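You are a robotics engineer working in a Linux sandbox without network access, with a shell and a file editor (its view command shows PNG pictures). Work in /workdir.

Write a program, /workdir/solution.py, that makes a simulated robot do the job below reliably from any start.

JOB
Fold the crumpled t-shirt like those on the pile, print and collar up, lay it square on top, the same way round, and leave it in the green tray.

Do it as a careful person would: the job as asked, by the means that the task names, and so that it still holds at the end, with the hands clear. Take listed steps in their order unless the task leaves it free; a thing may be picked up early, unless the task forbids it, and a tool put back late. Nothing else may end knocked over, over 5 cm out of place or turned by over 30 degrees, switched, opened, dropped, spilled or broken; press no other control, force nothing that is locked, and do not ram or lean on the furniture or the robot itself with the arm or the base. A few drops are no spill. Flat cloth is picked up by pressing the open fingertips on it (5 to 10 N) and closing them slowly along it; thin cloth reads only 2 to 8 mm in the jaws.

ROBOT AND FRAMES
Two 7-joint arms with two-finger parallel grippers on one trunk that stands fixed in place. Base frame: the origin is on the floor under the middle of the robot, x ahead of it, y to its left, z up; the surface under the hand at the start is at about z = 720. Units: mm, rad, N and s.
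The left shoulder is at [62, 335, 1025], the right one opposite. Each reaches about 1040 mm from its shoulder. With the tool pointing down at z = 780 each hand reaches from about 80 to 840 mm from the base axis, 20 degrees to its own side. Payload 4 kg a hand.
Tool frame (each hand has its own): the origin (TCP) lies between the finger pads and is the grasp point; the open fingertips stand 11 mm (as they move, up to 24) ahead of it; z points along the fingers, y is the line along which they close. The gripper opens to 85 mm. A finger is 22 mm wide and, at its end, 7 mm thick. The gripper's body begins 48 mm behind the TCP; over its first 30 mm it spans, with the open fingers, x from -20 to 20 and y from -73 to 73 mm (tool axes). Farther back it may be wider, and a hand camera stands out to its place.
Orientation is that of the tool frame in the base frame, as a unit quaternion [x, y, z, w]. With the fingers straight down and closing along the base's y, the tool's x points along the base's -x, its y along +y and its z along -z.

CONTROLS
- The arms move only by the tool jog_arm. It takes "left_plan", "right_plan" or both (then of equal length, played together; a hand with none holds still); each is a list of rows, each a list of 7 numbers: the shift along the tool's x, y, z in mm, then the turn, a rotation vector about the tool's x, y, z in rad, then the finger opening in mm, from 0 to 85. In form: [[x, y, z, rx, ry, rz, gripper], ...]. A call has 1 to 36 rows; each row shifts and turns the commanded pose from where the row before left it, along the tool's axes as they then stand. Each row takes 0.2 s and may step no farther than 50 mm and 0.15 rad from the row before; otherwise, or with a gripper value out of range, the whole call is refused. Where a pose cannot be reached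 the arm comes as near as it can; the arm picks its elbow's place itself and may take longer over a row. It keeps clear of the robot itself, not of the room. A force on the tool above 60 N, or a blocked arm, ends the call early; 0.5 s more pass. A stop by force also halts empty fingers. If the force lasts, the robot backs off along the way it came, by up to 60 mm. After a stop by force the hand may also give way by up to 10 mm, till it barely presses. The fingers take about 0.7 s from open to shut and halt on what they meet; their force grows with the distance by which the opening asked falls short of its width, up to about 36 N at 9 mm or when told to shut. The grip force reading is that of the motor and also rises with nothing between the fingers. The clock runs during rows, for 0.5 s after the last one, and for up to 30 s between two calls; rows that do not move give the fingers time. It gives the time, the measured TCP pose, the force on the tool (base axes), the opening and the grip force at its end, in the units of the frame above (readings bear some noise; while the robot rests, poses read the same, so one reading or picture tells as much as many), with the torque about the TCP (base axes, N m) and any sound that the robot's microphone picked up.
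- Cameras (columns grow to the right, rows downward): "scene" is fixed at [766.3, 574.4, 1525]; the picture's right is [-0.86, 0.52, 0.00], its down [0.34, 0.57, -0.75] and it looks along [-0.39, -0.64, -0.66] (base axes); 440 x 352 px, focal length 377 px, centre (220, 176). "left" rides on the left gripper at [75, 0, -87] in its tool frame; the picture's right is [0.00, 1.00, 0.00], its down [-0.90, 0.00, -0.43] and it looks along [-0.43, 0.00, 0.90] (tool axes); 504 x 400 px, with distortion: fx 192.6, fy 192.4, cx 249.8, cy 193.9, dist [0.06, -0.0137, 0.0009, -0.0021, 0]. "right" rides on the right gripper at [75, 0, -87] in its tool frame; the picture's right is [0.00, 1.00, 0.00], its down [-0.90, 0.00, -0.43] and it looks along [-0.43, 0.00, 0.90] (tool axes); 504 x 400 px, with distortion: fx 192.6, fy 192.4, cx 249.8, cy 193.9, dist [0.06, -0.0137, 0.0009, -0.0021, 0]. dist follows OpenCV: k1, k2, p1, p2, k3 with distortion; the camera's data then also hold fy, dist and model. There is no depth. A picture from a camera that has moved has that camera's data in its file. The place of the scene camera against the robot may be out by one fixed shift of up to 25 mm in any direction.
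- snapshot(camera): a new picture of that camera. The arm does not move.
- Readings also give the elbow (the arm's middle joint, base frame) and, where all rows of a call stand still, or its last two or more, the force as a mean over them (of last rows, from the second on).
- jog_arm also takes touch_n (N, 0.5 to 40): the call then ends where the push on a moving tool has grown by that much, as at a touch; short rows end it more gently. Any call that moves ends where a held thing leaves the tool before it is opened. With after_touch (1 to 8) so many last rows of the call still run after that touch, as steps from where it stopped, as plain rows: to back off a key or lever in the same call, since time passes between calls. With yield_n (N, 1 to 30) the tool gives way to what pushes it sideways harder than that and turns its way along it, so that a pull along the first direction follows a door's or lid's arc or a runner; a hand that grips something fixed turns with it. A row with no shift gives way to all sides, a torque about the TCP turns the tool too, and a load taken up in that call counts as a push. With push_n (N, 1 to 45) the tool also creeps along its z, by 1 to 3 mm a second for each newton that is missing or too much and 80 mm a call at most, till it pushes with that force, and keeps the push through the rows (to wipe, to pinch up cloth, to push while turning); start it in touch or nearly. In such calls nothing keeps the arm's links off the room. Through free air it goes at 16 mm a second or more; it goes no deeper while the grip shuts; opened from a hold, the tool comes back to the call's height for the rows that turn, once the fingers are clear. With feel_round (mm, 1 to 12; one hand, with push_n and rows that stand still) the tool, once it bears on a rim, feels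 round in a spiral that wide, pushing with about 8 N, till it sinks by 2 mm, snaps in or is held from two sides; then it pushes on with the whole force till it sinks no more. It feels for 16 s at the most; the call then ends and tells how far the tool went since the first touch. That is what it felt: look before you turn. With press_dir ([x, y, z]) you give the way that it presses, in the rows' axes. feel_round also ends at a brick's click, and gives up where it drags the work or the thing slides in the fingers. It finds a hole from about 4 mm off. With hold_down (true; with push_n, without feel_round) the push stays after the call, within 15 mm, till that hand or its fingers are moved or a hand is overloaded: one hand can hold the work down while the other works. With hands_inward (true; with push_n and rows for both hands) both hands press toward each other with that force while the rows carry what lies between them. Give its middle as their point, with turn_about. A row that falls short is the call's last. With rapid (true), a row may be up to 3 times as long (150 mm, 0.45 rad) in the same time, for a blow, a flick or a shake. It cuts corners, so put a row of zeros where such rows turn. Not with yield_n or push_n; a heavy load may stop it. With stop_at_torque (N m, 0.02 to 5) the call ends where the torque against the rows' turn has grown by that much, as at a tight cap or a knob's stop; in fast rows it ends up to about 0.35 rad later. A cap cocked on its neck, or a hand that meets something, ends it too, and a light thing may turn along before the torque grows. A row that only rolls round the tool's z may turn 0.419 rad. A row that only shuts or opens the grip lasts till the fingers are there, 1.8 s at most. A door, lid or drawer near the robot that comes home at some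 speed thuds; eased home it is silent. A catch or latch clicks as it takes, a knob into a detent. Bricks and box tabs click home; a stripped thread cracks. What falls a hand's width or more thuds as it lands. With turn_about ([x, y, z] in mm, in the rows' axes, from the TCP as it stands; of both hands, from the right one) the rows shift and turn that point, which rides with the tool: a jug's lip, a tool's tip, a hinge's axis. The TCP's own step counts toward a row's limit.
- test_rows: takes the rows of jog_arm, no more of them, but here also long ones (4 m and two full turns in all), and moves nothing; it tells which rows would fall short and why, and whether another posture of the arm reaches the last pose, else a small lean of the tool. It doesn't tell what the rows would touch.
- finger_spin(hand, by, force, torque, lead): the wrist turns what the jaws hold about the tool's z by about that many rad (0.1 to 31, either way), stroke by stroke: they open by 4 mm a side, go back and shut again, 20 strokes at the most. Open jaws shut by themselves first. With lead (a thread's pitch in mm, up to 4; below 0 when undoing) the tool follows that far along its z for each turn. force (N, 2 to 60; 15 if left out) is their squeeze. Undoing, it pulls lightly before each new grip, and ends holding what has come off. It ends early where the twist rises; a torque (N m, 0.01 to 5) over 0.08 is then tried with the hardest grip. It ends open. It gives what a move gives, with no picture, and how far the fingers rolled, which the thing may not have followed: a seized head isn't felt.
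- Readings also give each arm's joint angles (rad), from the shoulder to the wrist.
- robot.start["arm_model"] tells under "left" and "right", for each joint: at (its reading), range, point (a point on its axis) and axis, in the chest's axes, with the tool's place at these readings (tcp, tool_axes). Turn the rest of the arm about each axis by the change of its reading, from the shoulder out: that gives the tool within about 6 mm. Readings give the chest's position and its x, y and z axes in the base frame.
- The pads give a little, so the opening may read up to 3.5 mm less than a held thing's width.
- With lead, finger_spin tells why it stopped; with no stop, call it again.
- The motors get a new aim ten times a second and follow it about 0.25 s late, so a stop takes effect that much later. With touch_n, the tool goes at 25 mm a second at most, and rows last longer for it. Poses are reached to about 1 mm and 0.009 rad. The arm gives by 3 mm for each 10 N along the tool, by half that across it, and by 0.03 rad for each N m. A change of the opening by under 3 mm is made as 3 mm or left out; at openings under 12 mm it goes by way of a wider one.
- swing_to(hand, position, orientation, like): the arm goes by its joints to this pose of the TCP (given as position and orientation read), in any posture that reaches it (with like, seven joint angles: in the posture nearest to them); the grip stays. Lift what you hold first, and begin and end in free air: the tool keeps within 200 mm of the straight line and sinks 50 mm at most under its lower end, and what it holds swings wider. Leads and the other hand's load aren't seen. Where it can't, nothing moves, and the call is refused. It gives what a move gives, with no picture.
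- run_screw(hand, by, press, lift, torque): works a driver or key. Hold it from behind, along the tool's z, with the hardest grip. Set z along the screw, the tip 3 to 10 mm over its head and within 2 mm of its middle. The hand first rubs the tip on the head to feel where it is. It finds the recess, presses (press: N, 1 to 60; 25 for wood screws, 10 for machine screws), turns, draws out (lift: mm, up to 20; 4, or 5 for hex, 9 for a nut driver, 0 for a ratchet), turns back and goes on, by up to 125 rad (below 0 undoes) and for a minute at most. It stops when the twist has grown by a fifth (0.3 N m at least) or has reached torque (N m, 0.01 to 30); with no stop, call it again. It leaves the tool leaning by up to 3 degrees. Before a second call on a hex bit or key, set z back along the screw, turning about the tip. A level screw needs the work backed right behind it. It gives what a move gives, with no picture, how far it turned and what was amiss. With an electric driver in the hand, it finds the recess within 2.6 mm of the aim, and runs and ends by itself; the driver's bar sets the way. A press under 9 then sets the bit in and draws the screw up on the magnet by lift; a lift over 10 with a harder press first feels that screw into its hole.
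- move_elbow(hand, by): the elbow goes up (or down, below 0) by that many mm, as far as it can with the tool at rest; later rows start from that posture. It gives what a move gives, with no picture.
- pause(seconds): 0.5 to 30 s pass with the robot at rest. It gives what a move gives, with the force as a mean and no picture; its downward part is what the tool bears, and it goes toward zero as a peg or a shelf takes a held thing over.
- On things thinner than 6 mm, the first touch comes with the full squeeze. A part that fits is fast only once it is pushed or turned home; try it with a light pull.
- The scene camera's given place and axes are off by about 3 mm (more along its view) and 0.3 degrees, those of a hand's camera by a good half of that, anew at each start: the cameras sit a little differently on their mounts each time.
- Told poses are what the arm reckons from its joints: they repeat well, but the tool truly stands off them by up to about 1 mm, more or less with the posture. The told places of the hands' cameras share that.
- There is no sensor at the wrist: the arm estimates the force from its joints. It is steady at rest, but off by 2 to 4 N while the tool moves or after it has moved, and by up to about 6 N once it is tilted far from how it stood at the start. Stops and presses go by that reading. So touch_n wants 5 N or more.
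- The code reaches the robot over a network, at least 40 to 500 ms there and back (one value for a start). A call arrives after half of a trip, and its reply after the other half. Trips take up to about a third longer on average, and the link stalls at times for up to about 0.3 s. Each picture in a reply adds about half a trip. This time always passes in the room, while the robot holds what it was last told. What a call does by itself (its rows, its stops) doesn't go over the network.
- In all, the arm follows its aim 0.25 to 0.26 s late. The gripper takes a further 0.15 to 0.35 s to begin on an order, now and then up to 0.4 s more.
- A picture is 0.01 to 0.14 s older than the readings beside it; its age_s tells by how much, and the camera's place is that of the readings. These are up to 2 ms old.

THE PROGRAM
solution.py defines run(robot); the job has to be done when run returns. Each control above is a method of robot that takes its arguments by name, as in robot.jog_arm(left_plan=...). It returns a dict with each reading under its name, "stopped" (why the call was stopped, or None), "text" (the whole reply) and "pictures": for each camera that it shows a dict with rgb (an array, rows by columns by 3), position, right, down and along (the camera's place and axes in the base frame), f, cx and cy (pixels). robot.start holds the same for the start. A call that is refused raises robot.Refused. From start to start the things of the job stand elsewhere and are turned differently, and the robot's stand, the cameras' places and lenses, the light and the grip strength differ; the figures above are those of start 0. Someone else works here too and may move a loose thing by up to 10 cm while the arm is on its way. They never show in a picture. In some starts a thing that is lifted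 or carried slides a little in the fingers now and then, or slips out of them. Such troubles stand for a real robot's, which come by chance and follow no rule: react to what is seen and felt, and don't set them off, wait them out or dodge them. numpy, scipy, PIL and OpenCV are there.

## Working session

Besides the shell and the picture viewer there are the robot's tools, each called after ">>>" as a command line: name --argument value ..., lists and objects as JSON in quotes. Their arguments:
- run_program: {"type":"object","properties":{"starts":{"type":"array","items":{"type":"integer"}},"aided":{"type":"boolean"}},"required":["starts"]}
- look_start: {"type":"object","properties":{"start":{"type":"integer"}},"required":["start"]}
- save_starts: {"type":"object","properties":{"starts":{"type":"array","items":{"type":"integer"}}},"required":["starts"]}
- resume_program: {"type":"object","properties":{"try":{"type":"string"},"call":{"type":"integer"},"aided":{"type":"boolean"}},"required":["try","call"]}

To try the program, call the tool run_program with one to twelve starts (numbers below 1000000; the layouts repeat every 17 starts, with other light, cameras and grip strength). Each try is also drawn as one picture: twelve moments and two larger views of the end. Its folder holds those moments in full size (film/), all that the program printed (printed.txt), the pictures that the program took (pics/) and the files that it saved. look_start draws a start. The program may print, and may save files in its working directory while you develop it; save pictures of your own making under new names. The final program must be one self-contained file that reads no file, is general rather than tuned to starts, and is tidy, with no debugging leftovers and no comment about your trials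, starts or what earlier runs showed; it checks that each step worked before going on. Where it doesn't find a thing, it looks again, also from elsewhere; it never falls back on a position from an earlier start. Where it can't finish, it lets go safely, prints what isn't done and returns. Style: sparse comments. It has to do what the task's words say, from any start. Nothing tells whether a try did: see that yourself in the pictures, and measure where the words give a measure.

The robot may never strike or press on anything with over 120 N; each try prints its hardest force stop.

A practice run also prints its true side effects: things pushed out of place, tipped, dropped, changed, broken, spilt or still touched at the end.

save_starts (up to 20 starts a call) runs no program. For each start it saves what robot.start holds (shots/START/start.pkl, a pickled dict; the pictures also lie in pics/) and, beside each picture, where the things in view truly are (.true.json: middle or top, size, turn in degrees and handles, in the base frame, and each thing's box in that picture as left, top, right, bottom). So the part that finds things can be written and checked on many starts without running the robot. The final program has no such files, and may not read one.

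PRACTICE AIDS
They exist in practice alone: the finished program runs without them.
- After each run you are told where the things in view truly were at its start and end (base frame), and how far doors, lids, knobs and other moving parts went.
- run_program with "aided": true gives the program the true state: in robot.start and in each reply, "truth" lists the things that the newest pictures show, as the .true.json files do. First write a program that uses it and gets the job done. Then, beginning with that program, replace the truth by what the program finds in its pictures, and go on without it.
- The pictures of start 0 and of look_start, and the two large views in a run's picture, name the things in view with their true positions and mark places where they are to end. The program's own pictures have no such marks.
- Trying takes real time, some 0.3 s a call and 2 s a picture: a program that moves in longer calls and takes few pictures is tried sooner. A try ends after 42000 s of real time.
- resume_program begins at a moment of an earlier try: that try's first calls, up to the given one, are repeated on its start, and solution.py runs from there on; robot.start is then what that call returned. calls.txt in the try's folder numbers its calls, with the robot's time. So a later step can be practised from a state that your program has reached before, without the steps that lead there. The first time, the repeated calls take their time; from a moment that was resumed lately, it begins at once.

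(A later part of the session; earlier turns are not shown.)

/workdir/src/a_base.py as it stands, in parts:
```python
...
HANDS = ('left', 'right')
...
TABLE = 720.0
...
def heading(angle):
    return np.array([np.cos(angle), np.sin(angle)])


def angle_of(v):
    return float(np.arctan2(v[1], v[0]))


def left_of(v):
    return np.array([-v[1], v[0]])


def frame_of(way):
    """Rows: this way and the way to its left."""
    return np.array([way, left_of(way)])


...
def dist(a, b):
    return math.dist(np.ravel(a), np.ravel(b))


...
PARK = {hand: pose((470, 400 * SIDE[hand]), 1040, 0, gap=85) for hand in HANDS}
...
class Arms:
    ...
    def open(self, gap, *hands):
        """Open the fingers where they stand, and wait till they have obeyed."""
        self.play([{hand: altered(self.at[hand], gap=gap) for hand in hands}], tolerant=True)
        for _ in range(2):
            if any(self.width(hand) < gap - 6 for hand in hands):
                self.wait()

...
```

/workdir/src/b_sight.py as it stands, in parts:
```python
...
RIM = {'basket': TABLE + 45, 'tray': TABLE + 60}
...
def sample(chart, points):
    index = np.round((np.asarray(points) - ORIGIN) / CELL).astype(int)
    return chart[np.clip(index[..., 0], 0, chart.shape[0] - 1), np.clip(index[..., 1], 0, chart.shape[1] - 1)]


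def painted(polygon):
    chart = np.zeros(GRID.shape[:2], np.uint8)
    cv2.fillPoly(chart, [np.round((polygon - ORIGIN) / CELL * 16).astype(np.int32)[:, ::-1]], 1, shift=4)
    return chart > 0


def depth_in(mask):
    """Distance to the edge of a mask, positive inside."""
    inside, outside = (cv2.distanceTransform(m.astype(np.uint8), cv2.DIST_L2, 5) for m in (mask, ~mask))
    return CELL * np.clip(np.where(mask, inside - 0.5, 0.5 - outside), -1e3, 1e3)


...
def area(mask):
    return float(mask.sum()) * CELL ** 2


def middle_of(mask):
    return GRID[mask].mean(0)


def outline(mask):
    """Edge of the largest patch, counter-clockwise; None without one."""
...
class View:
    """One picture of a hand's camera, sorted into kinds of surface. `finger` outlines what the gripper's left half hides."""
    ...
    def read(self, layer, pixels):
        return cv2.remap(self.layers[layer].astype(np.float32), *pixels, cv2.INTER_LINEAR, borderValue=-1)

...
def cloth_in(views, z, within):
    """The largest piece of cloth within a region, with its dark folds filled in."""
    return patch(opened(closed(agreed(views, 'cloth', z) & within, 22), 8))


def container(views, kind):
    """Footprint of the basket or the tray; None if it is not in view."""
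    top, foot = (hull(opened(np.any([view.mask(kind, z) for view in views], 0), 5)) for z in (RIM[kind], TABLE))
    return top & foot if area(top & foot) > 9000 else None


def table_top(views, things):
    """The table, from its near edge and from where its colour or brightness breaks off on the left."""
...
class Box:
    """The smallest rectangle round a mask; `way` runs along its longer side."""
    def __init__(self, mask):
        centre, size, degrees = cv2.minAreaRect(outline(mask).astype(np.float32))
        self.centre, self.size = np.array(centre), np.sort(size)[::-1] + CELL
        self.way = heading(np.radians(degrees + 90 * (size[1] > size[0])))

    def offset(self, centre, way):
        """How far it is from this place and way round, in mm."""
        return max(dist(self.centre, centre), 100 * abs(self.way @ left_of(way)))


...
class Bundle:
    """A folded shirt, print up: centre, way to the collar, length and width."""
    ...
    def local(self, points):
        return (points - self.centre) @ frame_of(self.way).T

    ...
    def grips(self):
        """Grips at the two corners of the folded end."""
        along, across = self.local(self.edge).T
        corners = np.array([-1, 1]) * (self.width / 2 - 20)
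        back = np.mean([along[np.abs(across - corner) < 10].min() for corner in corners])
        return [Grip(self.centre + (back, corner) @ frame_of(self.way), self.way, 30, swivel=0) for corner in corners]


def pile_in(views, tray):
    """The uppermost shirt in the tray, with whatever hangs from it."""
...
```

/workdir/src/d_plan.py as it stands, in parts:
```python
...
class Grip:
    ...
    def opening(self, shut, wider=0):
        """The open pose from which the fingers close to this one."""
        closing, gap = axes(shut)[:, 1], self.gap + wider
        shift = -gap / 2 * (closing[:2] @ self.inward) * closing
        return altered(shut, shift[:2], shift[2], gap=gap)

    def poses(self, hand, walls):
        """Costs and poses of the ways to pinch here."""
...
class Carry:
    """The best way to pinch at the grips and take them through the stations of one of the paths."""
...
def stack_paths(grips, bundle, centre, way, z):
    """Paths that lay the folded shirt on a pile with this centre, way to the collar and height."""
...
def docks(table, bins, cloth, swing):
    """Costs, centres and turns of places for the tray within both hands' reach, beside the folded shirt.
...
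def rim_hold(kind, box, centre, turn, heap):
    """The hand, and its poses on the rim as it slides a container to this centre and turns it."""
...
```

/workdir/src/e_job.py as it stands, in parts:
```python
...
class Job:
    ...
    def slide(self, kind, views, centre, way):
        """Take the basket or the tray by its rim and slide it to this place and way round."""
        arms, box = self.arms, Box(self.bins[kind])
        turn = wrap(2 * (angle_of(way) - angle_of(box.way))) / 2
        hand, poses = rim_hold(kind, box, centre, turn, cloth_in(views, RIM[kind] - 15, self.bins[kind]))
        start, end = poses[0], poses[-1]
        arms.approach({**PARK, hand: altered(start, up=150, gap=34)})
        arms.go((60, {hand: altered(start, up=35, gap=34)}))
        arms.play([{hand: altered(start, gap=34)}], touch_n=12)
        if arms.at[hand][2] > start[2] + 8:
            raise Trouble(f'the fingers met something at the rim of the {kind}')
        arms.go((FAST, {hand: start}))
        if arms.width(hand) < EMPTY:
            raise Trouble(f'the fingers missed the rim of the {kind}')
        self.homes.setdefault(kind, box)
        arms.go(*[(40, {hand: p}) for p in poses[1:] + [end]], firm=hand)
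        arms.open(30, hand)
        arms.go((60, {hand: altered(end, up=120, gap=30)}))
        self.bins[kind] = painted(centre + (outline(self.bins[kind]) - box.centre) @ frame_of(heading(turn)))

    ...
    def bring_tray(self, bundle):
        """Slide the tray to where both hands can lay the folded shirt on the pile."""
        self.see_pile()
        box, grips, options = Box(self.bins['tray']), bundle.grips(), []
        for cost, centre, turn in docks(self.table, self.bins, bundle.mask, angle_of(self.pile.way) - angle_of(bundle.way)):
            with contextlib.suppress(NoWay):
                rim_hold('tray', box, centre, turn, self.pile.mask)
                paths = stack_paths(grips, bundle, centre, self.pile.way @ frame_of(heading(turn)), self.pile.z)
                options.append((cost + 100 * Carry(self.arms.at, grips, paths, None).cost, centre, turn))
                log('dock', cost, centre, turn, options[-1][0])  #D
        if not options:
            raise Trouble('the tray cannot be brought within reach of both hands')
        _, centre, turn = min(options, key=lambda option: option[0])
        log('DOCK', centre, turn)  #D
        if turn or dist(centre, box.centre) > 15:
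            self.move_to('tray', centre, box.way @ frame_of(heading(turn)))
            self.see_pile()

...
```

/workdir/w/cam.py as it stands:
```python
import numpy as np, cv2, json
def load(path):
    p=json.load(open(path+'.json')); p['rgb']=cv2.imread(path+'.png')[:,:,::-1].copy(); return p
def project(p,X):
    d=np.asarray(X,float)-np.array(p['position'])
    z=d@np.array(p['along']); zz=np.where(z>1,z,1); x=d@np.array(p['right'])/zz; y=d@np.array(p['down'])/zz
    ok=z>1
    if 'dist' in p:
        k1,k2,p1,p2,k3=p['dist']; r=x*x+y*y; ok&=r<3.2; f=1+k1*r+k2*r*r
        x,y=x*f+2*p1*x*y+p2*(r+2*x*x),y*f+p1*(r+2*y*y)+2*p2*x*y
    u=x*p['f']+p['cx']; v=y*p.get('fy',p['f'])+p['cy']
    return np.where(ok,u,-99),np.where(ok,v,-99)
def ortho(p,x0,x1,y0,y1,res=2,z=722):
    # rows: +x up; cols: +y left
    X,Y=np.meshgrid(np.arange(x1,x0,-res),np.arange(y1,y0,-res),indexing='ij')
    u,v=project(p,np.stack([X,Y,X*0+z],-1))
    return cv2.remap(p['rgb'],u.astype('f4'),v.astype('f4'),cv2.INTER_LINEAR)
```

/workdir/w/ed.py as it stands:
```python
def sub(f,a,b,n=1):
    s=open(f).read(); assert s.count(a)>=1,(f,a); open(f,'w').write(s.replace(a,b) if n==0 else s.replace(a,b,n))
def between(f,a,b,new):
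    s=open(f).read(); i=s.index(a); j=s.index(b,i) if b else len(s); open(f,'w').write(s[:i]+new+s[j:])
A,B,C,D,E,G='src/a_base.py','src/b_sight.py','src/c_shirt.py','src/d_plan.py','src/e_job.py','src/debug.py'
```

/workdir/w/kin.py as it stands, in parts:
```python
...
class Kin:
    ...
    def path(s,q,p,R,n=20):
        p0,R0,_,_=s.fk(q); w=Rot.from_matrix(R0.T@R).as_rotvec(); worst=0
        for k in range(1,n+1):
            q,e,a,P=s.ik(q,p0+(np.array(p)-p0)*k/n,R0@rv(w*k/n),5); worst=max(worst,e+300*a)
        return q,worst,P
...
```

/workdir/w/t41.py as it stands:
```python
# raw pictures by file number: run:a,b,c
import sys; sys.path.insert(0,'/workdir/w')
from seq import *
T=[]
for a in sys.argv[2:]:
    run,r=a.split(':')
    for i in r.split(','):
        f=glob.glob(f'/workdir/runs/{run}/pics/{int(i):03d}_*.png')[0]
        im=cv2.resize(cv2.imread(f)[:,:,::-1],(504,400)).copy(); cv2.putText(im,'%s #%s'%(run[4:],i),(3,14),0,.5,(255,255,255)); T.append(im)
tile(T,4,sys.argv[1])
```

View /workdir/w/o2.png

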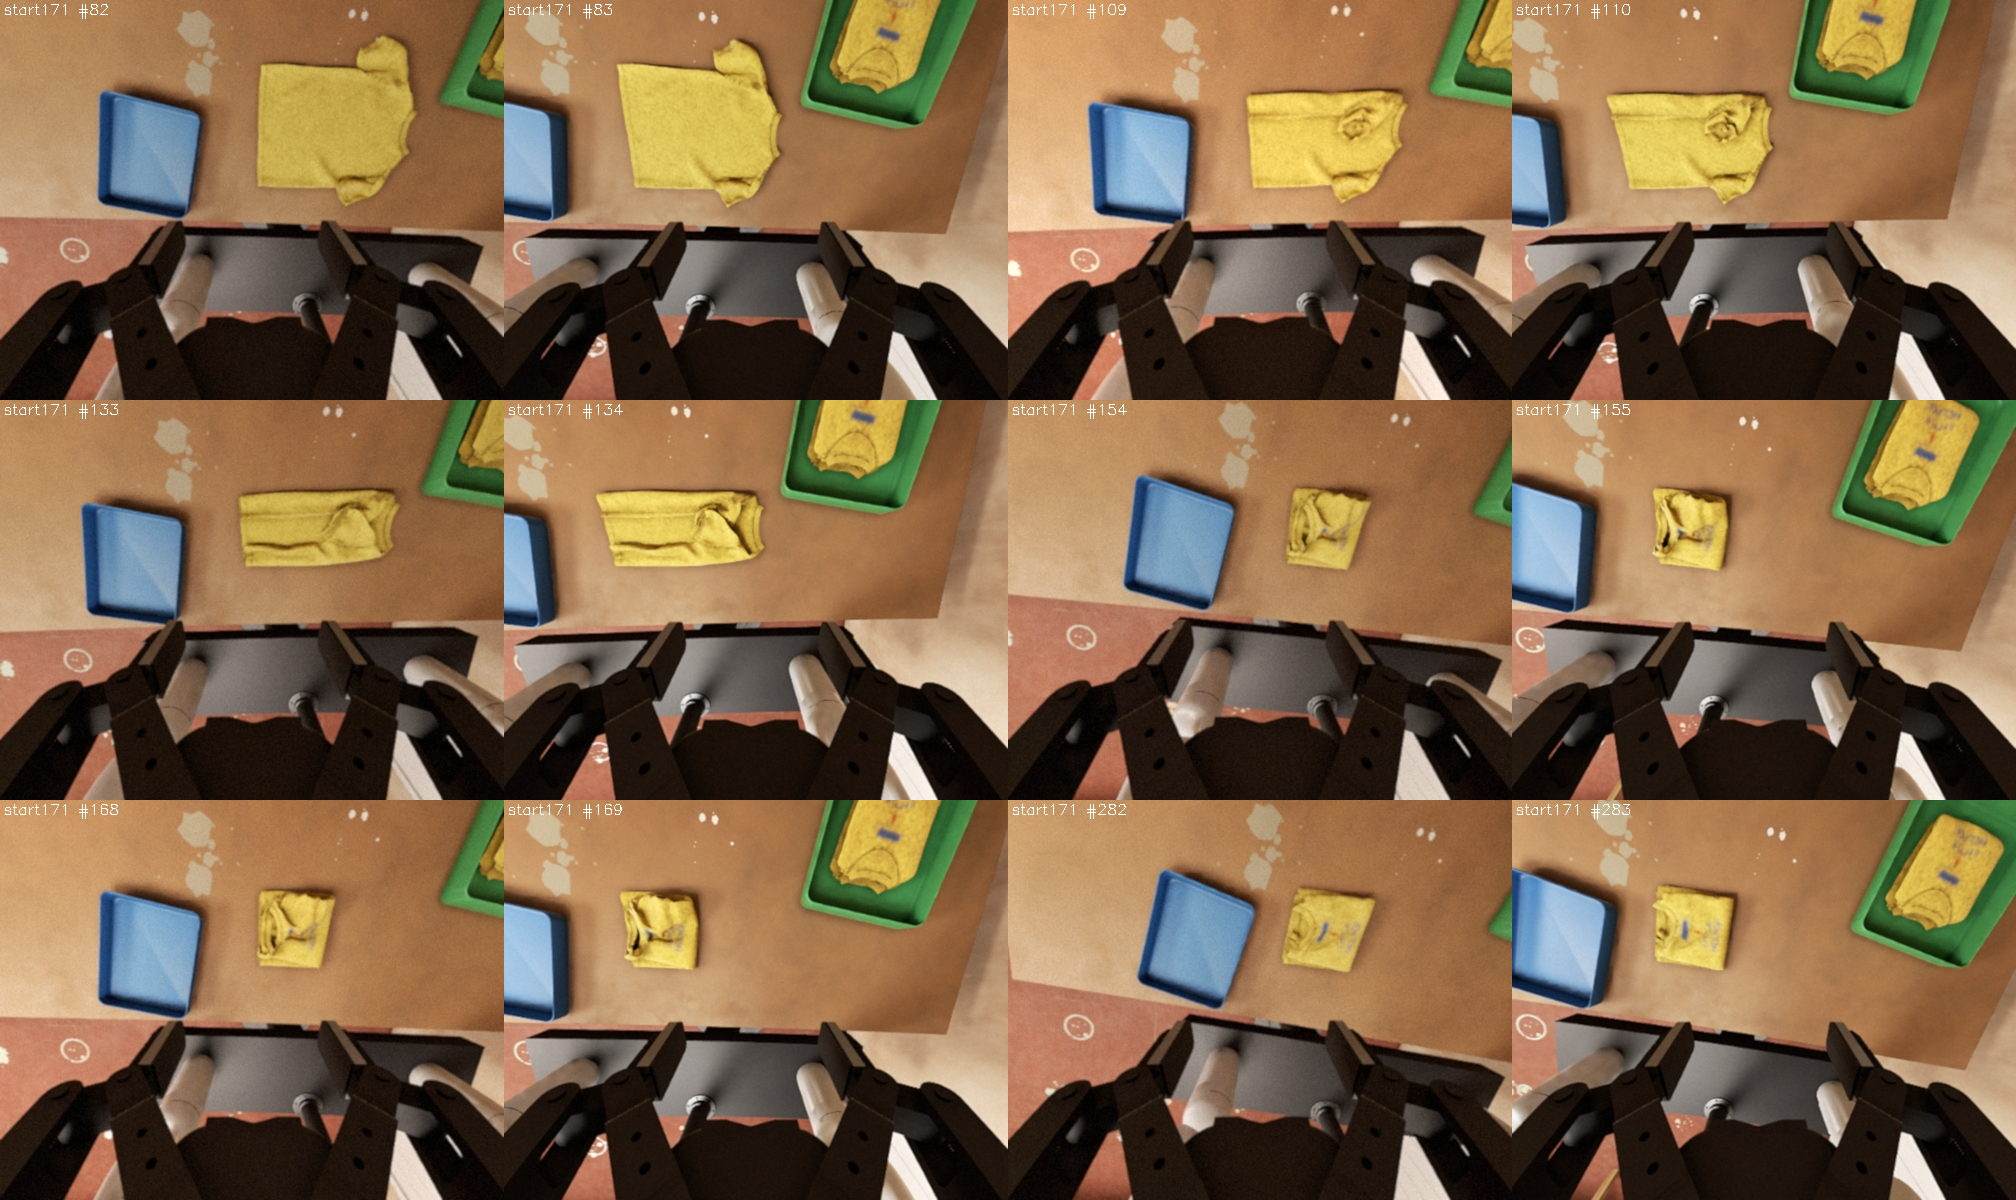

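View /workdir/runs/018_start180/film.png

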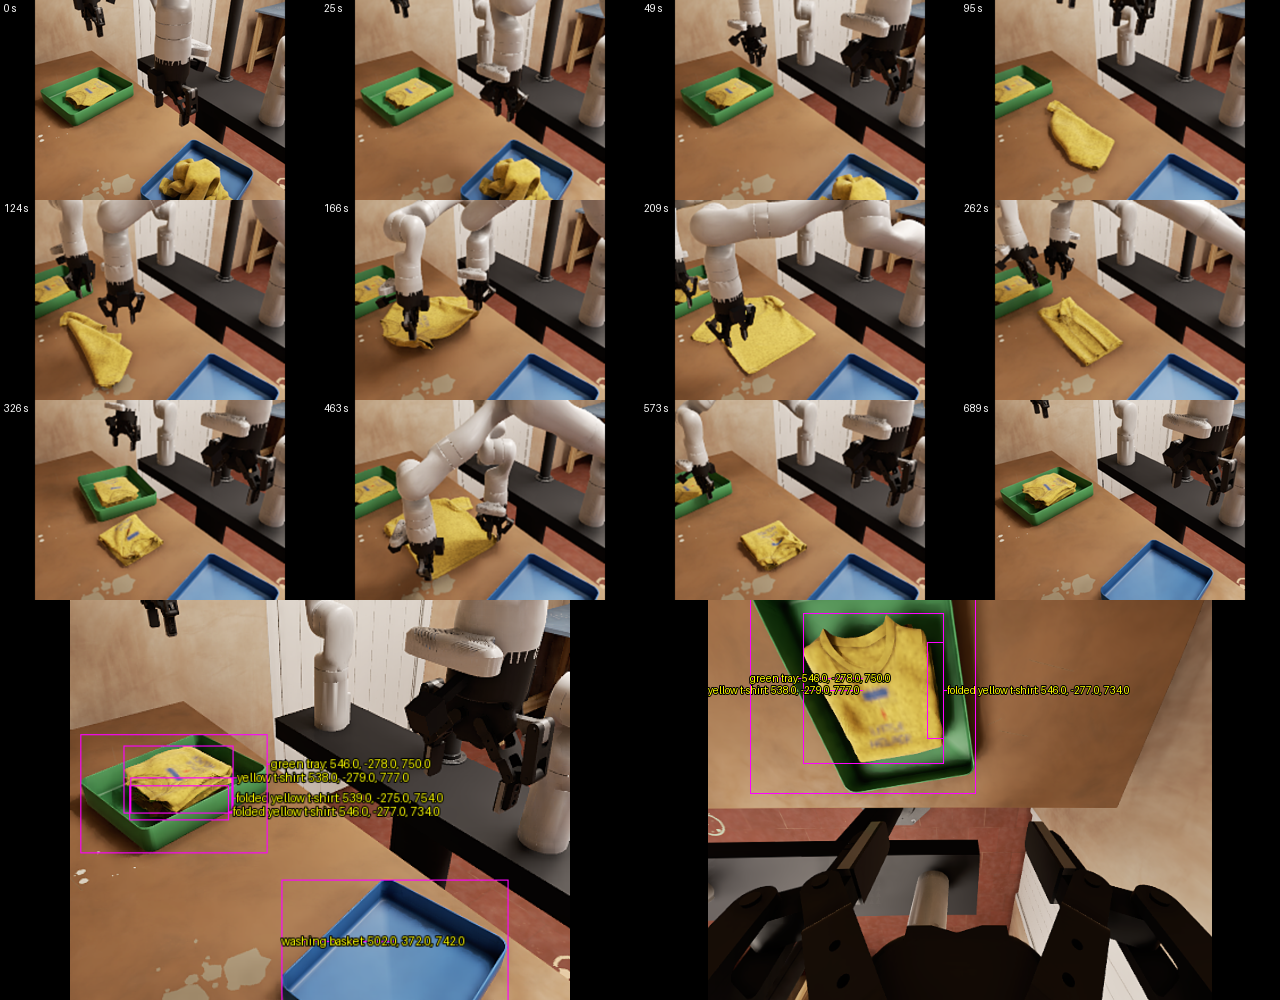

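View /workdir/runs/018_start181/film.png

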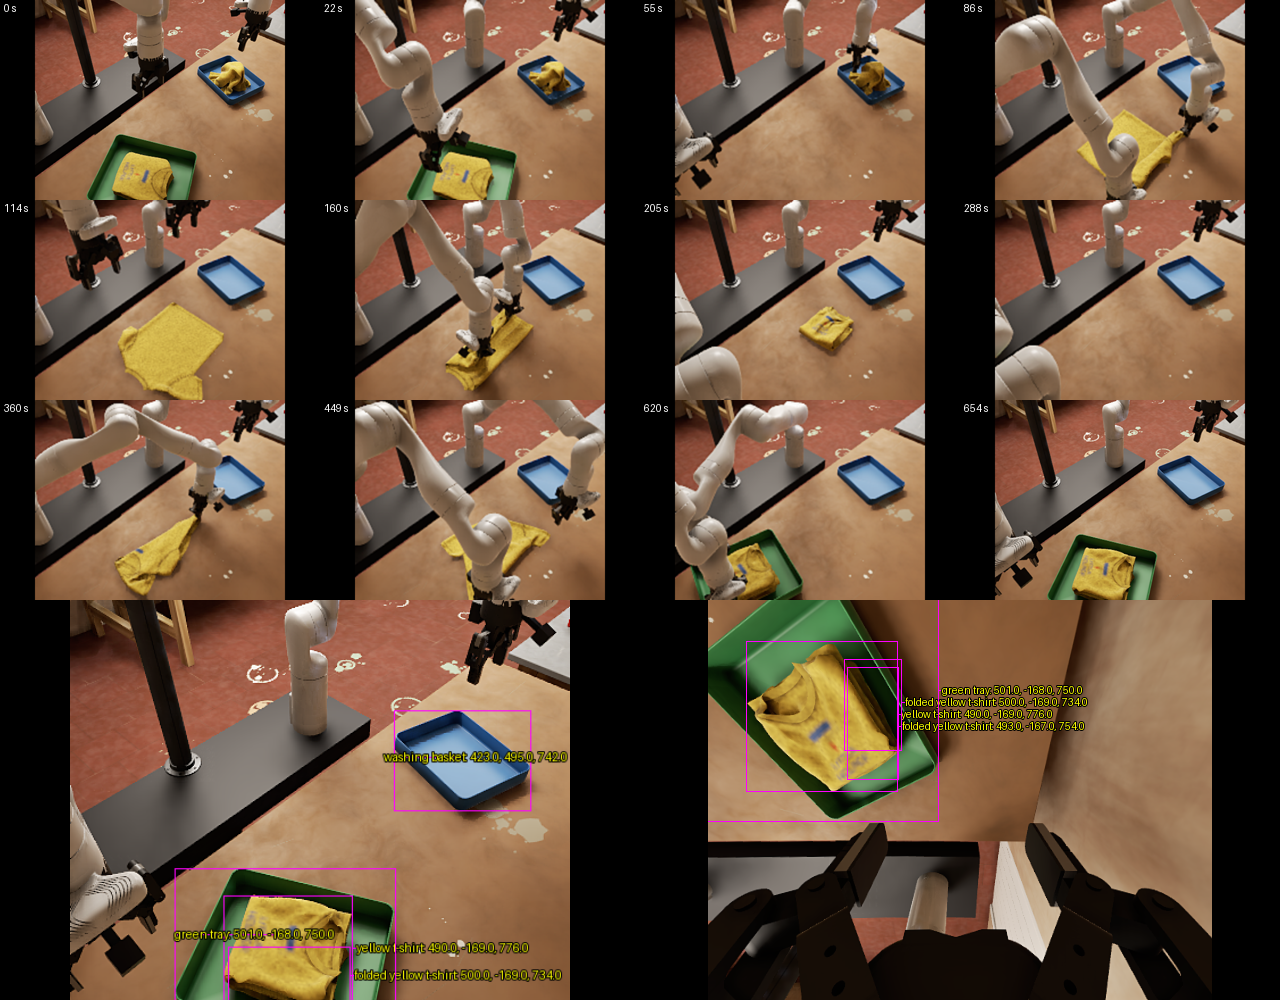

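```bash
cd /workdir && cat w/seq.py | head -40; cat w/t46.py; ls runs/018_start180/pics/*.png | xargs -n1 basename | sed 's/.png//' | tr '\n' ' '; echo; ls runs/018_start181/pics/*.png | xargs -n1 basename | sed 's/.png//' | tr '\n' ' '
```

```text
# seq.py out cols scale run... : ortho maps of every two-hand look on the cloth
import sys; sys.path.insert(0,'/workdir/w')
from S import *
import re
def looks(run):
    fs=sorted(glob.glob(f'/workdir/runs/{run}/pics/*.png')); out=[]
    for a,b in zip(fs,fs[1:]):
        if a.endswith('left.png') and b.endswith('right.png') and int(os.path.basename(b)[:3])==int(os.path.basename(a)[:3])+1 and int(os.path.basename(a)[:3])>5: out.append((a[:-4],b[:-4]))
    return out
def stage(run):
    for l in open(f'/workdir/runs/{run}/log.txt'):
        if l.startswith('stage'): return np.array([float(x) for x in l.split()[3:5]])
if __name__=='__main__':
    out,cols,scale=sys.argv[1],int(sys.argv[2]),float(sys.argv[3]); T=[]
    for run in sys.argv[4:]:
        sel=None
        if ':' in run: run,sel=run.split(':'); sel=[int(x) for x in sel.split(',')]
        c=stage(run); L=looks(run)
        for k,(a,b) in enumerate(L):
            if sel is not None and k not in sel and k-len(L) not in sel: continue
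            m=rgbmap(load(a),724).astype(float); n=rgbmap(load(b),724).astype(float)
            w=np.clip(0.5+(GRID[...,1]-c[1])/60,0,1)[...,None]
            T.append(crop((m*w+n*(1-w)).astype('u1'),c,270,270,scale,f'{run[4:]} #{k}'))
    tile(T,cols,out)
# every close pair of tray views: what pile_in makes of it
import sys; sys.path.insert(0,'/workdir/w')
from seq import *
from multiprocessing import Pool
def one(run):
    run=os.path.basename(run); out=[run]; pile=None
    fs=[f for f in sorted(glob.glob(f'/workdir/runs/{run}/pics/*.png')) if 'scene' not in f]
    P=[np.array(load(f[:-4])['position']) for f in fs]; k=3
    while k<len(fs)-1:
        k+=1
        if not(80<dist(P[k-1],P[k])<120) or fs[k-1][-8:]!=fs[k][-8:]: continue
        vs=[View(load(f[:-4])) for f in fs[k-1:k+1]]
        tr=container(vs,'tray')
        if tr is None or dist(middle_of(tr),(P[k-1]+P[k])[:2]/2)>200: continue
        try: top=pile_in(vs,tr)
        except Trouble as t: out.append('   '+str(t)); continue
        s='   %s z%d size %s'%(os.path.basename(fs[k])[:3],top.z,top.size.round())
        if pile is not None and top.z>pile.z+12:
            if dist(pile.centre,top.centre)<30 and n==0:
                low, high = np.percentile(relief(vs, spots_round(pile.centre, pile.way, *pile.size - 48)), (2, 98))
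                e=pile.local(top.edge); e2=pile.local(outline(cloth_in(vs,pile.z+14,depth_in(tr)>-30)))
                f=lambda e:' '.join('%3.0f'%x for x in (*(-e.min(0)-pile.size/2),*(e.max(0)-pile.size/2)))+' ext %s'%(np.ptp(e,axis=0)-pile.size).round()
                s+=' relief %d..%d top: %s | low: %s bar %s'%(low,high,f(e),f(e2),(pile.local(top.bar) - pile.local(pile.bar)).round())
            n+=1
        else: pile=top; n=0
        out.append(s); k+=1
    return '\n'.join(out)
with Pool(6) as p: print('\n'.join(p.map(one,sys.argv[1:])))
000_left 000_right 000_scene 003_left 005_right 008_right 012_right 015_left 019_left 032_left 035_left 039_right 042_right 055_right 058_right 062_left 065_left 078_left 079_right 091_left 092_right 105_left 106_right 120_left 121_right 134_left 135_right 143_left 144_right 148_left 149_right 152_left 153_right 159_left 160_right 166_left 167_right 171_left 172_right 175_left 176_right 181_left 182_right 197_left 198_right 201_right 205_right 208_right 211_right 224_right 228_right 231_right 234_right 237_left 238_right 243_right 247_right 258_right 261_right 264_left 265_right 276_left 277_right 289_left 290_right 301_left 302_right 312_left 313_right 320_left 321_right 324_left 325_right 331_left 332_right 338_left 339_right 342_left 343_right 346_left 347_right 353_left 354_right 368_left 369_right 372_right 375_right 378_right 381_right 393_right 396_right 399_right 402_right 405_left 406_right 419_right 422_right 426_right 429_right 440_right 443_right 446_left 449_left 460_left 463_left 
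000_left 000_right 000_scene 003_left 005_right 008_right 012_right 015_left 019_left 023_right 026_right 040_right 044_right 047_left 051_left 064_left 065_right 077_left 078_right 090_left 091_right 103_left 104_right 108_left 109_right 112_left 113_right 119_left 120_right 127_left 128_right 131_left 132_right 136_left 137_right 142_left 143_right 160_left 161_right 164_right 167_right 171_right 174_right 185_right 188_right 192_right 195_right 198_left 199_right 211_right 214_right 219_right 222_right 234_right 237_right 240_left 241_right 244_left 245_right 249_left 250_right 253_left 256_left 259_right 262_right 275_left 276_right 289_left 290_right 300_left 301_right 312_left 313_right 325_left 326_right 336_left 337_right 348_left 349_right 356_left 357_right 360_left 361_right 364_left 365_right 371_left 372_right 378_left 379_right 382_left 383_right 386_left 387_right 393_left 394_right 411_left 412_right 415_right 418_right 421_right 424_right 435_right 438_right 441_right 444_right 447_left 448_right 459_right 462_right 465_right 468_right 478_right 482_right 
```

```bash
cd /workdir && cat w/S.py | head -30; python3 w/t46.py runs/018_start181 runs/018_start180; python3 w/t41.py w/o2.png 018_start180:197,198,231,234,237,238 018_start181:160,161,198,199,211,214
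```

```text
import glob,sys,os
sys.path.insert(0,'/workdir/w')
for f in sorted(glob.glob('/workdir/src/[a-z]_*.py'))+['/workdir/src/debug.py']: exec(compile(open(f).read(),f,'exec'))
from cam import load,ortho
def log(*a): print(*[_f(x) if isinstance(x, (np.ndarray, float, np.floating)) else x for x in a])
def rgbmap(p,z): return ortho(p,ORIGIN[0]-CELL,ORIGIN[0]+CELL*(GRID.shape[0]-1),ORIGIN[1]-CELL,ORIGIN[1]+CELL*(GRID.shape[1]-1),CELL,z)[::-1,::-1].copy()
def draw(im,pts,col,closed=True):
    if pts is not None: cv2.polylines(im,[np.round((np.asarray(pts)-ORIGIN)/CELL*16).astype('i4')[:,::-1]],closed,col,1,cv2.LINE_AA,4)
def dot(im,p,col,r=3): cv2.circle(im,tuple(int(v) for v in np.round((np.asarray(p)[:2]-ORIGIN)/CELL)[::-1]),r,col,1)
def crop(im,c,hx,hy,scale=1,label=''):
    i,j=np.round((np.asarray(c)-ORIGIN)/CELL).astype(int)+400; P=np.pad(im,((400,400),(400,400),(0,0))); a,b=int(hx/CELL),int(hy/CELL)
    o=cv2.resize(P[i-a:i+a,j-b:j+b][::-1,::-1],None,fx=scale,fy=scale,interpolation=cv2.INTER_CUBIC if scale>1 else cv2.INTER_AREA)
    for k,l in enumerate(label.split('\n')): cv2.putText(o,l,(3,13+13*k),0,.42,(255,255,255))
    return o
def tile(T,cols,out):
    T=list(T)
    while len(T)%cols: T.append(T[0]*0)
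    cv2.imwrite(out,np.vstack([np.hstack(T[i:i+cols]) for i in range(0,len(T),cols)])[:,:,::-1])
018_start181
   012 z766 size [186. 170.]
   026 z766 size [185. 170.]
   044 z766 size [186. 171.]
   167 z766 size [186. 170.]
   174 z766 size [187. 171.]
   188 z766 size [184. 170.]
   195 z766 size [184. 170.]
   214 z794 size [194. 176.] relief 784..796 top:   7   1  11   8 ext [17.  9.] | low:  10   4  15  14 ext [25. 18.] bar [14. 17.]
   222 z794 size [196. 176.]
   237 z794 size [198. 176.]
   262 z794 size [198. 175.]
   418 z766 size [186. 171.]
   424 z766 size [186. 171.]
   438 z764 size [186. 172.]
   444 z766 size [185. 171.]
   462 z792 size [182. 179.] relief 778..796 top:  -1   3   3   8 ext [ 2. 11.] | low:   1   5   6  11 ext [ 7. 16.] bar [-4. 13.]
   468 z794 size [181. 177.]
   482 z792 size [183. 178.]
018_start180
   012 z764 size [185. 167.]
   042 z764 size [185. 167.]
   058 z764 size [186. 169.]
   205 z764 size [186. 169.]
   211 z764 size [186. 169.]
   228 z764 size [183. 168.]
   234 z764 size [183. 169.]
   247 z764 size [183. 168.]
   261 z764 size [186. 169.]
   375 z764 size [186. 169.]
   381 z764 size [186. 169.]
   396 z764 size [183. 168.]
   402 z764 size [183. 168.]
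   422 z790 size [186. 184.] relief 782..800 top:  -1   7  11  12 ext [ 9. 19.] | low:   2   9  13  16 ext [15. 25.] bar [6. 7.]
   429 z790 size [187. 183.]
   443 z792 size [185. 182.]
```

View /workdir/w/o2.png

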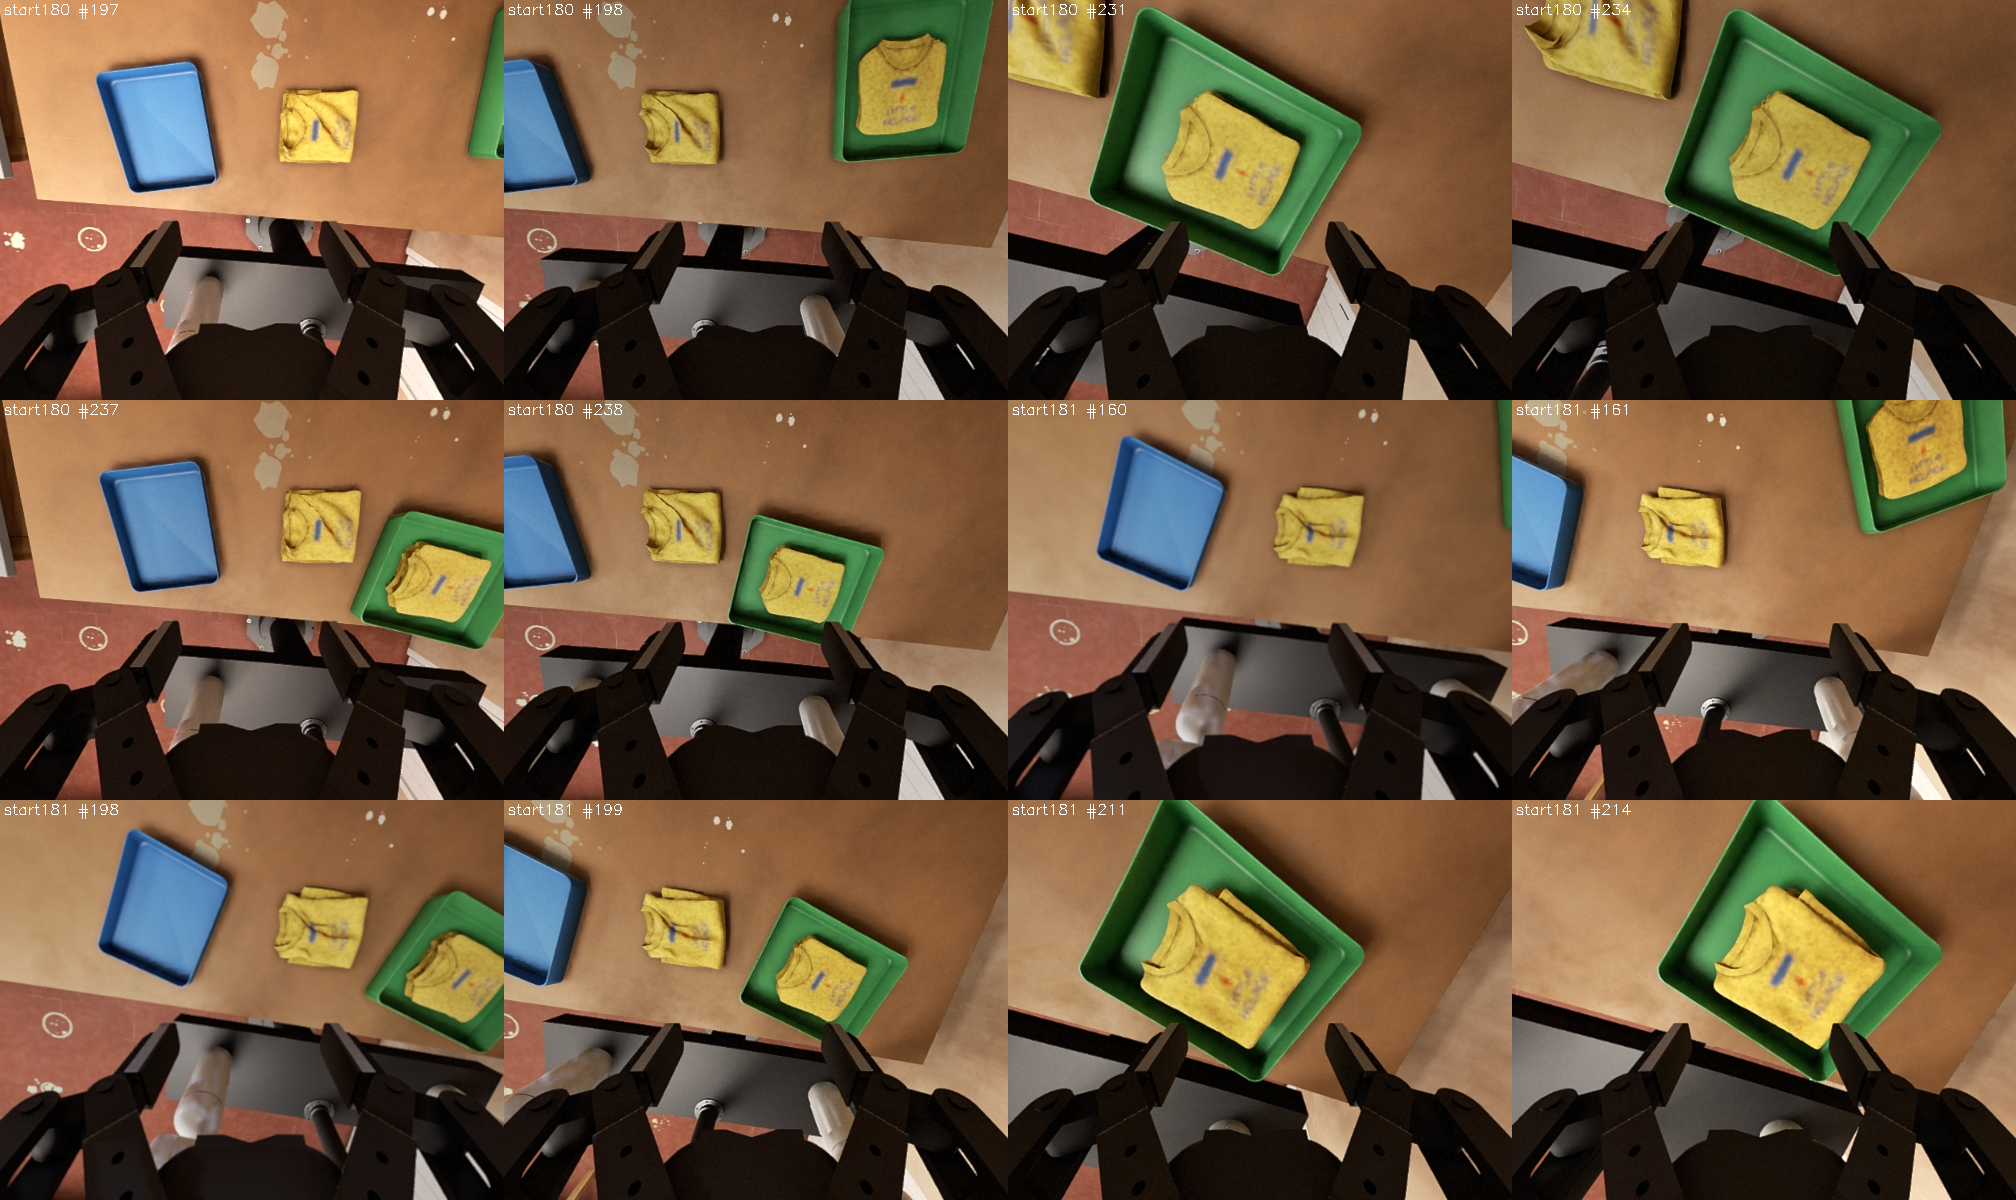

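```bash
cd /workdir && cat > w/t50.py <<'EOF'
import sys; sys.path.insert(0,'/workdir/w')
from seq import *
R='/workdir/runs/018_start180/pics/'
V=lambda *n:[View(load(glob.glob(R+'%03d_*.png'%i)[0][:-4])) for i in n]
first=V(3,5); bins={k:container(first,k) for k in RIM}; table=table_top(first,bins['basket']|bins['tray'])
bins['basket']=container(V(62,65),'basket')
def bundle_at(vs):
    bare=table&(depth_in(bins['tray']|bins['basket'])<-10); return Bundle(vs,cloth_in(vs,TABLE+12,bare),TABLE+20,np.array([0,1.]))
bins['tray']=container(V(208,211),'tray'); pile=pile_in(V(208,211),bins['tray']); b=bundle_at(V(197,198))
print('bundle',b.centre,b.size,'tray',Box(bins['tray']).centre)
for cost,c,t in docks(table,bins,b.mask,angle_of(pile.way)-angle_of(b.way)):
    box=Box(bins['tray']); moved=painted(c+(outline(bins['tray'])-box.centre)@frame_of(heading(t)))
    print('dock',round(cost),c,t,'gap',(-depth_in(moved))[b.mask].min().round())
bins['tray']=container(V(231,234),'tray'); pile=pile_in(V(231,234),bins['tray']); b=bundle_at(V(237,238))
print('bundle',b.centre,b.size,'tray',Box(bins['tray']).centre,'gap',(-depth_in(bins['tray']))[b.mask].min())
walls=np.minimum(*(np.abs(depth_in(m)) for m in bins.values())); g=b.grips()
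for w in (walls,None):
    print([len(list(x.poses(h,w))) for x in g for h in HANDS])
    try: print(Carry(PARK,g,stack_paths(g,b,pile.centre,pile.way,pile.z),w).cost)
    except Trouble as t: print(t)
for x in g:
    for c,s in x.poses('right',None):
        k=x.opening(s)[:2]+np.outer(np.linspace(-1,1,7),left_of(heading(s[3])))*(x.gap/2+20); print(sample(walls,k).round(), b.local(k)[[0,-1],0]+b.length/2)
EOF
python3 w/t50.py
```

```text
bundle [552.42189515  79.66281752] [180.28318914 169.00062191] tray [ 688.86486816 -414.18914795]
dock 56 [ 480. -240.] 0 gap 75.0
dock 87 [ 500. -260.] 0.4 gap 57.0
dock 81 [ 480. -220.] -0.4 gap 71.0
dock 88 [ 480. -260.] 0.8 gap 55.0
dock 172 [ 500. -260.] -0.8 gap 62.0
dock 76 [ 440. -220.] 1.25 gap 55.0
dock 254 [ 480. -280.] -1.25 gap 71.0
bundle [552.03980388  79.08183434] [181.06040381 169.52204856] tray [ 439.72857666 -219.80931091] gap 52.181396
[2, 2, 0, 0]
the hands cannot make the move
[2, 2, 2, 2]
carry ['right', 'left'] -0.58 492 16 720 -3.06 0.00 0.00 0.00 621 26 720 0.08 0.00 0.00 0.00
-0.5836585710115381
[ 54.  65.  76.  88. 102. 116. 132.] [-37.98311442  52.01688558]
[132. 116. 102.  88.  76.  65.  54.] [ 52.01688558 -37.98311442]
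[ 11.  25.  41.  55.  70.  84. 100.] [-37.98311442  52.01688558]
[100.  84.  70.  55.  41.  25.  11.] [ 52.01688558 -37.98311442]
```

```bash
cd /workdir && python3 - <<'EOF'
exec(open('w/ed.py').read())
sub(B,"""        centre, size, degrees = cv2.minAreaRect(outline(mask).astype(np.float32))
""","""        self.edge = outline(mask)
        centre, size, degrees = cv2.minAreaRect(self.edge.astype(np.float32))
""")
sub(B,"""    def offset(self, centre, way):""","""    def moved(self, centre, turn):
        \"\"\"The mask, brought to this centre and turned.\"\"\"
        return painted(centre + (self.edge - self.centre) @ frame_of(heading(turn)))

    def offset(self, centre, way):""")
sub(E,"self.bins[kind] = painted(centre + (outline(self.bins[kind]) - box.centre) @ frame_of(heading(turn)))","self.bins[kind] = box.moved(centre, turn)")
sub(E,"""                options.append((cost + 100 * Carry(self.arms.at, grips, paths, None).cost, centre, turn))
                log('dock', cost, centre, turn, options[-1][0])  #D
""","""                room = sample(-depth_in(box.moved(centre, turn)), [grip.point - 70 * grip.inward for grip in grips]).min()
                cost += 100 * Carry(self.arms.at, grips, paths, None).cost + 25 * max(20 - room, 0)
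                options.append((cost, centre, turn))
                log('dock', cost, centre, turn, 'room', room)  #D
""")
EOF
cat > w/t51.py <<'EOF'
# replay the dock choice from the pictures of final-build runs
import sys; sys.path.insert(0,'/workdir/w')
from seq import *
from multiprocessing import Pool
def log(*a): pass
import S; S.log=log
def one(run):
    run=os.path.basename(run); out=[]
    fs=[f for f in sorted(glob.glob(f'/workdir/runs/{run}/pics/*.png')) if 'scene' not in f]
    P=[np.array(load(f[:-4])['position']) for f in fs]; V=lambda k:[View(load(f[:-4])) for f in fs[k-1:k+1]]
    first=V(3); bins={k:container(first,k) for k in RIM}
    if any(m is None for m in bins.values()): return run+' no survey'
    table=table_top(first,bins['basket']|bins['tray']); k=3; b=None; fresh=False
    while k<len(fs)-1:
        k+=1
        if 80<dist(P[k-1],P[k])<120 and fs[k-1][-8:]==fs[k][-8:] and P[k][2]<1130:
            vs=V(k); mid=(P[k-1]+P[k])[:2]/2
            for kind in RIM:
                m=container(vs,kind)
                if m is not None and dist(middle_of(m),mid)<150:
                    bins[kind]=m
                    if kind=='tray' and fresh:
                        fresh=False
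                        try: pile=pile_in(vs,m)
                        except Trouble: continue
                        box,grips,opts=Box(m),b.grips(),[]
                        for cost,c,t in docks(table,bins,b.mask,angle_of(pile.way)-angle_of(b.way)):
                            try:
                                rim_hold('tray',box,c,t,pile.mask)
                                cost+=100*Carry(PARK,grips,stack_paths(grips,b,c,pile.way@frame_of(heading(t)),pile.z),None).cost
                            except NoWay: continue
                            room=sample(-depth_in(box.moved(c,t)),[g.point-70*g.inward for g in grips]).min()
                            opts.append((cost,cost+25*max(20-room,0),c,t,room))
                        if opts and pile.z<775 and dist(box.centre,b.centre)>0:
                            o,n=min(opts,key=lambda o:o[0]),min(opts,key=lambda o:o[1])
                            out.append('%s %s old %s %.2f room %.0f cost %.0f'%(run,os.path.basename(fs[k])[:3],o[2],o[3],o[4],o[0])+('' if o is n else '  NEW %s %.2f room %.0f cost %.0f'%(n[2],n[3],n[4],n[0])))
            k+=1
        elif fs[k-1].endswith('left.png') and fs[k].endswith('right.png') and P[k][2]>1150 and P[k-1][2]>1150:
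            vs=V(k); m=cloth_in(vs,TABLE+12,table&(depth_in(bins['tray']|bins['basket'])<-10)); fresh=False
            if 24000<area(m)<40000:
                try: b=Bundle(vs,m,TABLE+20); fresh=abs(b.length-185)<25 and abs(b.width-175)<22
                except Trouble: pass
            k+=1
    return '\n'.join(out)
with Pool(6) as p: print('\n'.join(p.map(one,sys.argv[1:])))
EOF
nproc; time OMP_NUM_THREADS=1 python3 w/t51.py runs/018_* runs/015_* 2>&1 | grep -v '^carry'
```

```text
2
018_start170 155 old [ 400. -200.] -0.80 room 23 cost -28
018_start171 289 old [ 400. -200.] -0.40 room 28 cost 67
018_start172 176 old [ 400. -300.] -0.80 room 25 cost 54
018_start173 211 old [440. 180.] 0.40 room 40 cost -28
018_start174 156 old [ 400. -200.] -0.40 room 42 cost -35
018_start175 168 old [ 420. -300.] 0.80 room 35 cost 55
018_start176 147 old [ 480. -160.] 0.80 room 38 cost 7
018_start177 318 old [ 480. -140.] -1.25 room 49 cost 19
018_start178 190 old [ 420. -220.] 0.80 room 15 cost 8  NEW [ 400. -200.] -0.40 room 25 cost 77
018_start179 150 old [ 460. -160.] 0.40 room 41 cost 82
018_start180 205 old [ 440. -220.] 1.25 room 15 cost 24  NEW [ 480. -260.] 0.80 room 22 cost 94
018_start180 247 old [ 439.89489746 -220.03425598] 0.00 room 11 cost -20  NEW [ 480. -260.] -0.40 room 23 cost 84
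018_start180 375 old [ 440. -200.] 1.25 room 21 cost 17
018_start181 167 old [ 400. -220.] 0.80 room 36 cost -11
018_start181 418 old [ 400. -260.] 0.80 room 38 cost 0
015_start153 126 old [ 400. -220.] -0.80 room 38 cost -24
015_start154 136 old [ 400. -220.] -0.40 room 34 cost 84
015_start155 174 old [ 400. -320.] -0.80 room 29 cost 72
015_start156 154 old [400. 200.] 0.40 room 20 cost -22
015_start157 121 old [ 440. -180.] -0.40 room 15 cost -39  NEW [ 400. -220.] -0.80 room 29 cost -2
015_start157 261 old [ 400. -200.] -0.40 room 32 cost -30
015_start158 133 old [ 420. -280.] 0.80 room 22 cost 31
015_start158 238 old [ 420. -300.] 0.80 room 29 cost 48
015_start159 130 old [ 440. -180.] 1.25 room 32 cost 9
015_start160 133 old [ 480. -140.] -1.25 room 43 cost 18
015_start161 153 old [ 420. -220.] 0.80 room 25 cost 5
015_start161 344 old [ 400. -220.] -0.40 room 103 cost 4
015_start163 152 old [ 440. -200.] 1.25 room 23 cost 13
015_start165 132 old [ 440. -180.] -1.25 room 24 cost 106
015_start165 310 old [ 400. -200.] -1.25 room 43 cost 122
015_start166 162 old [ 560. -180.] 0.80 room 38 cost 88
real	2m14.658s
user	4m14.900s
sys	0m4.530s
```

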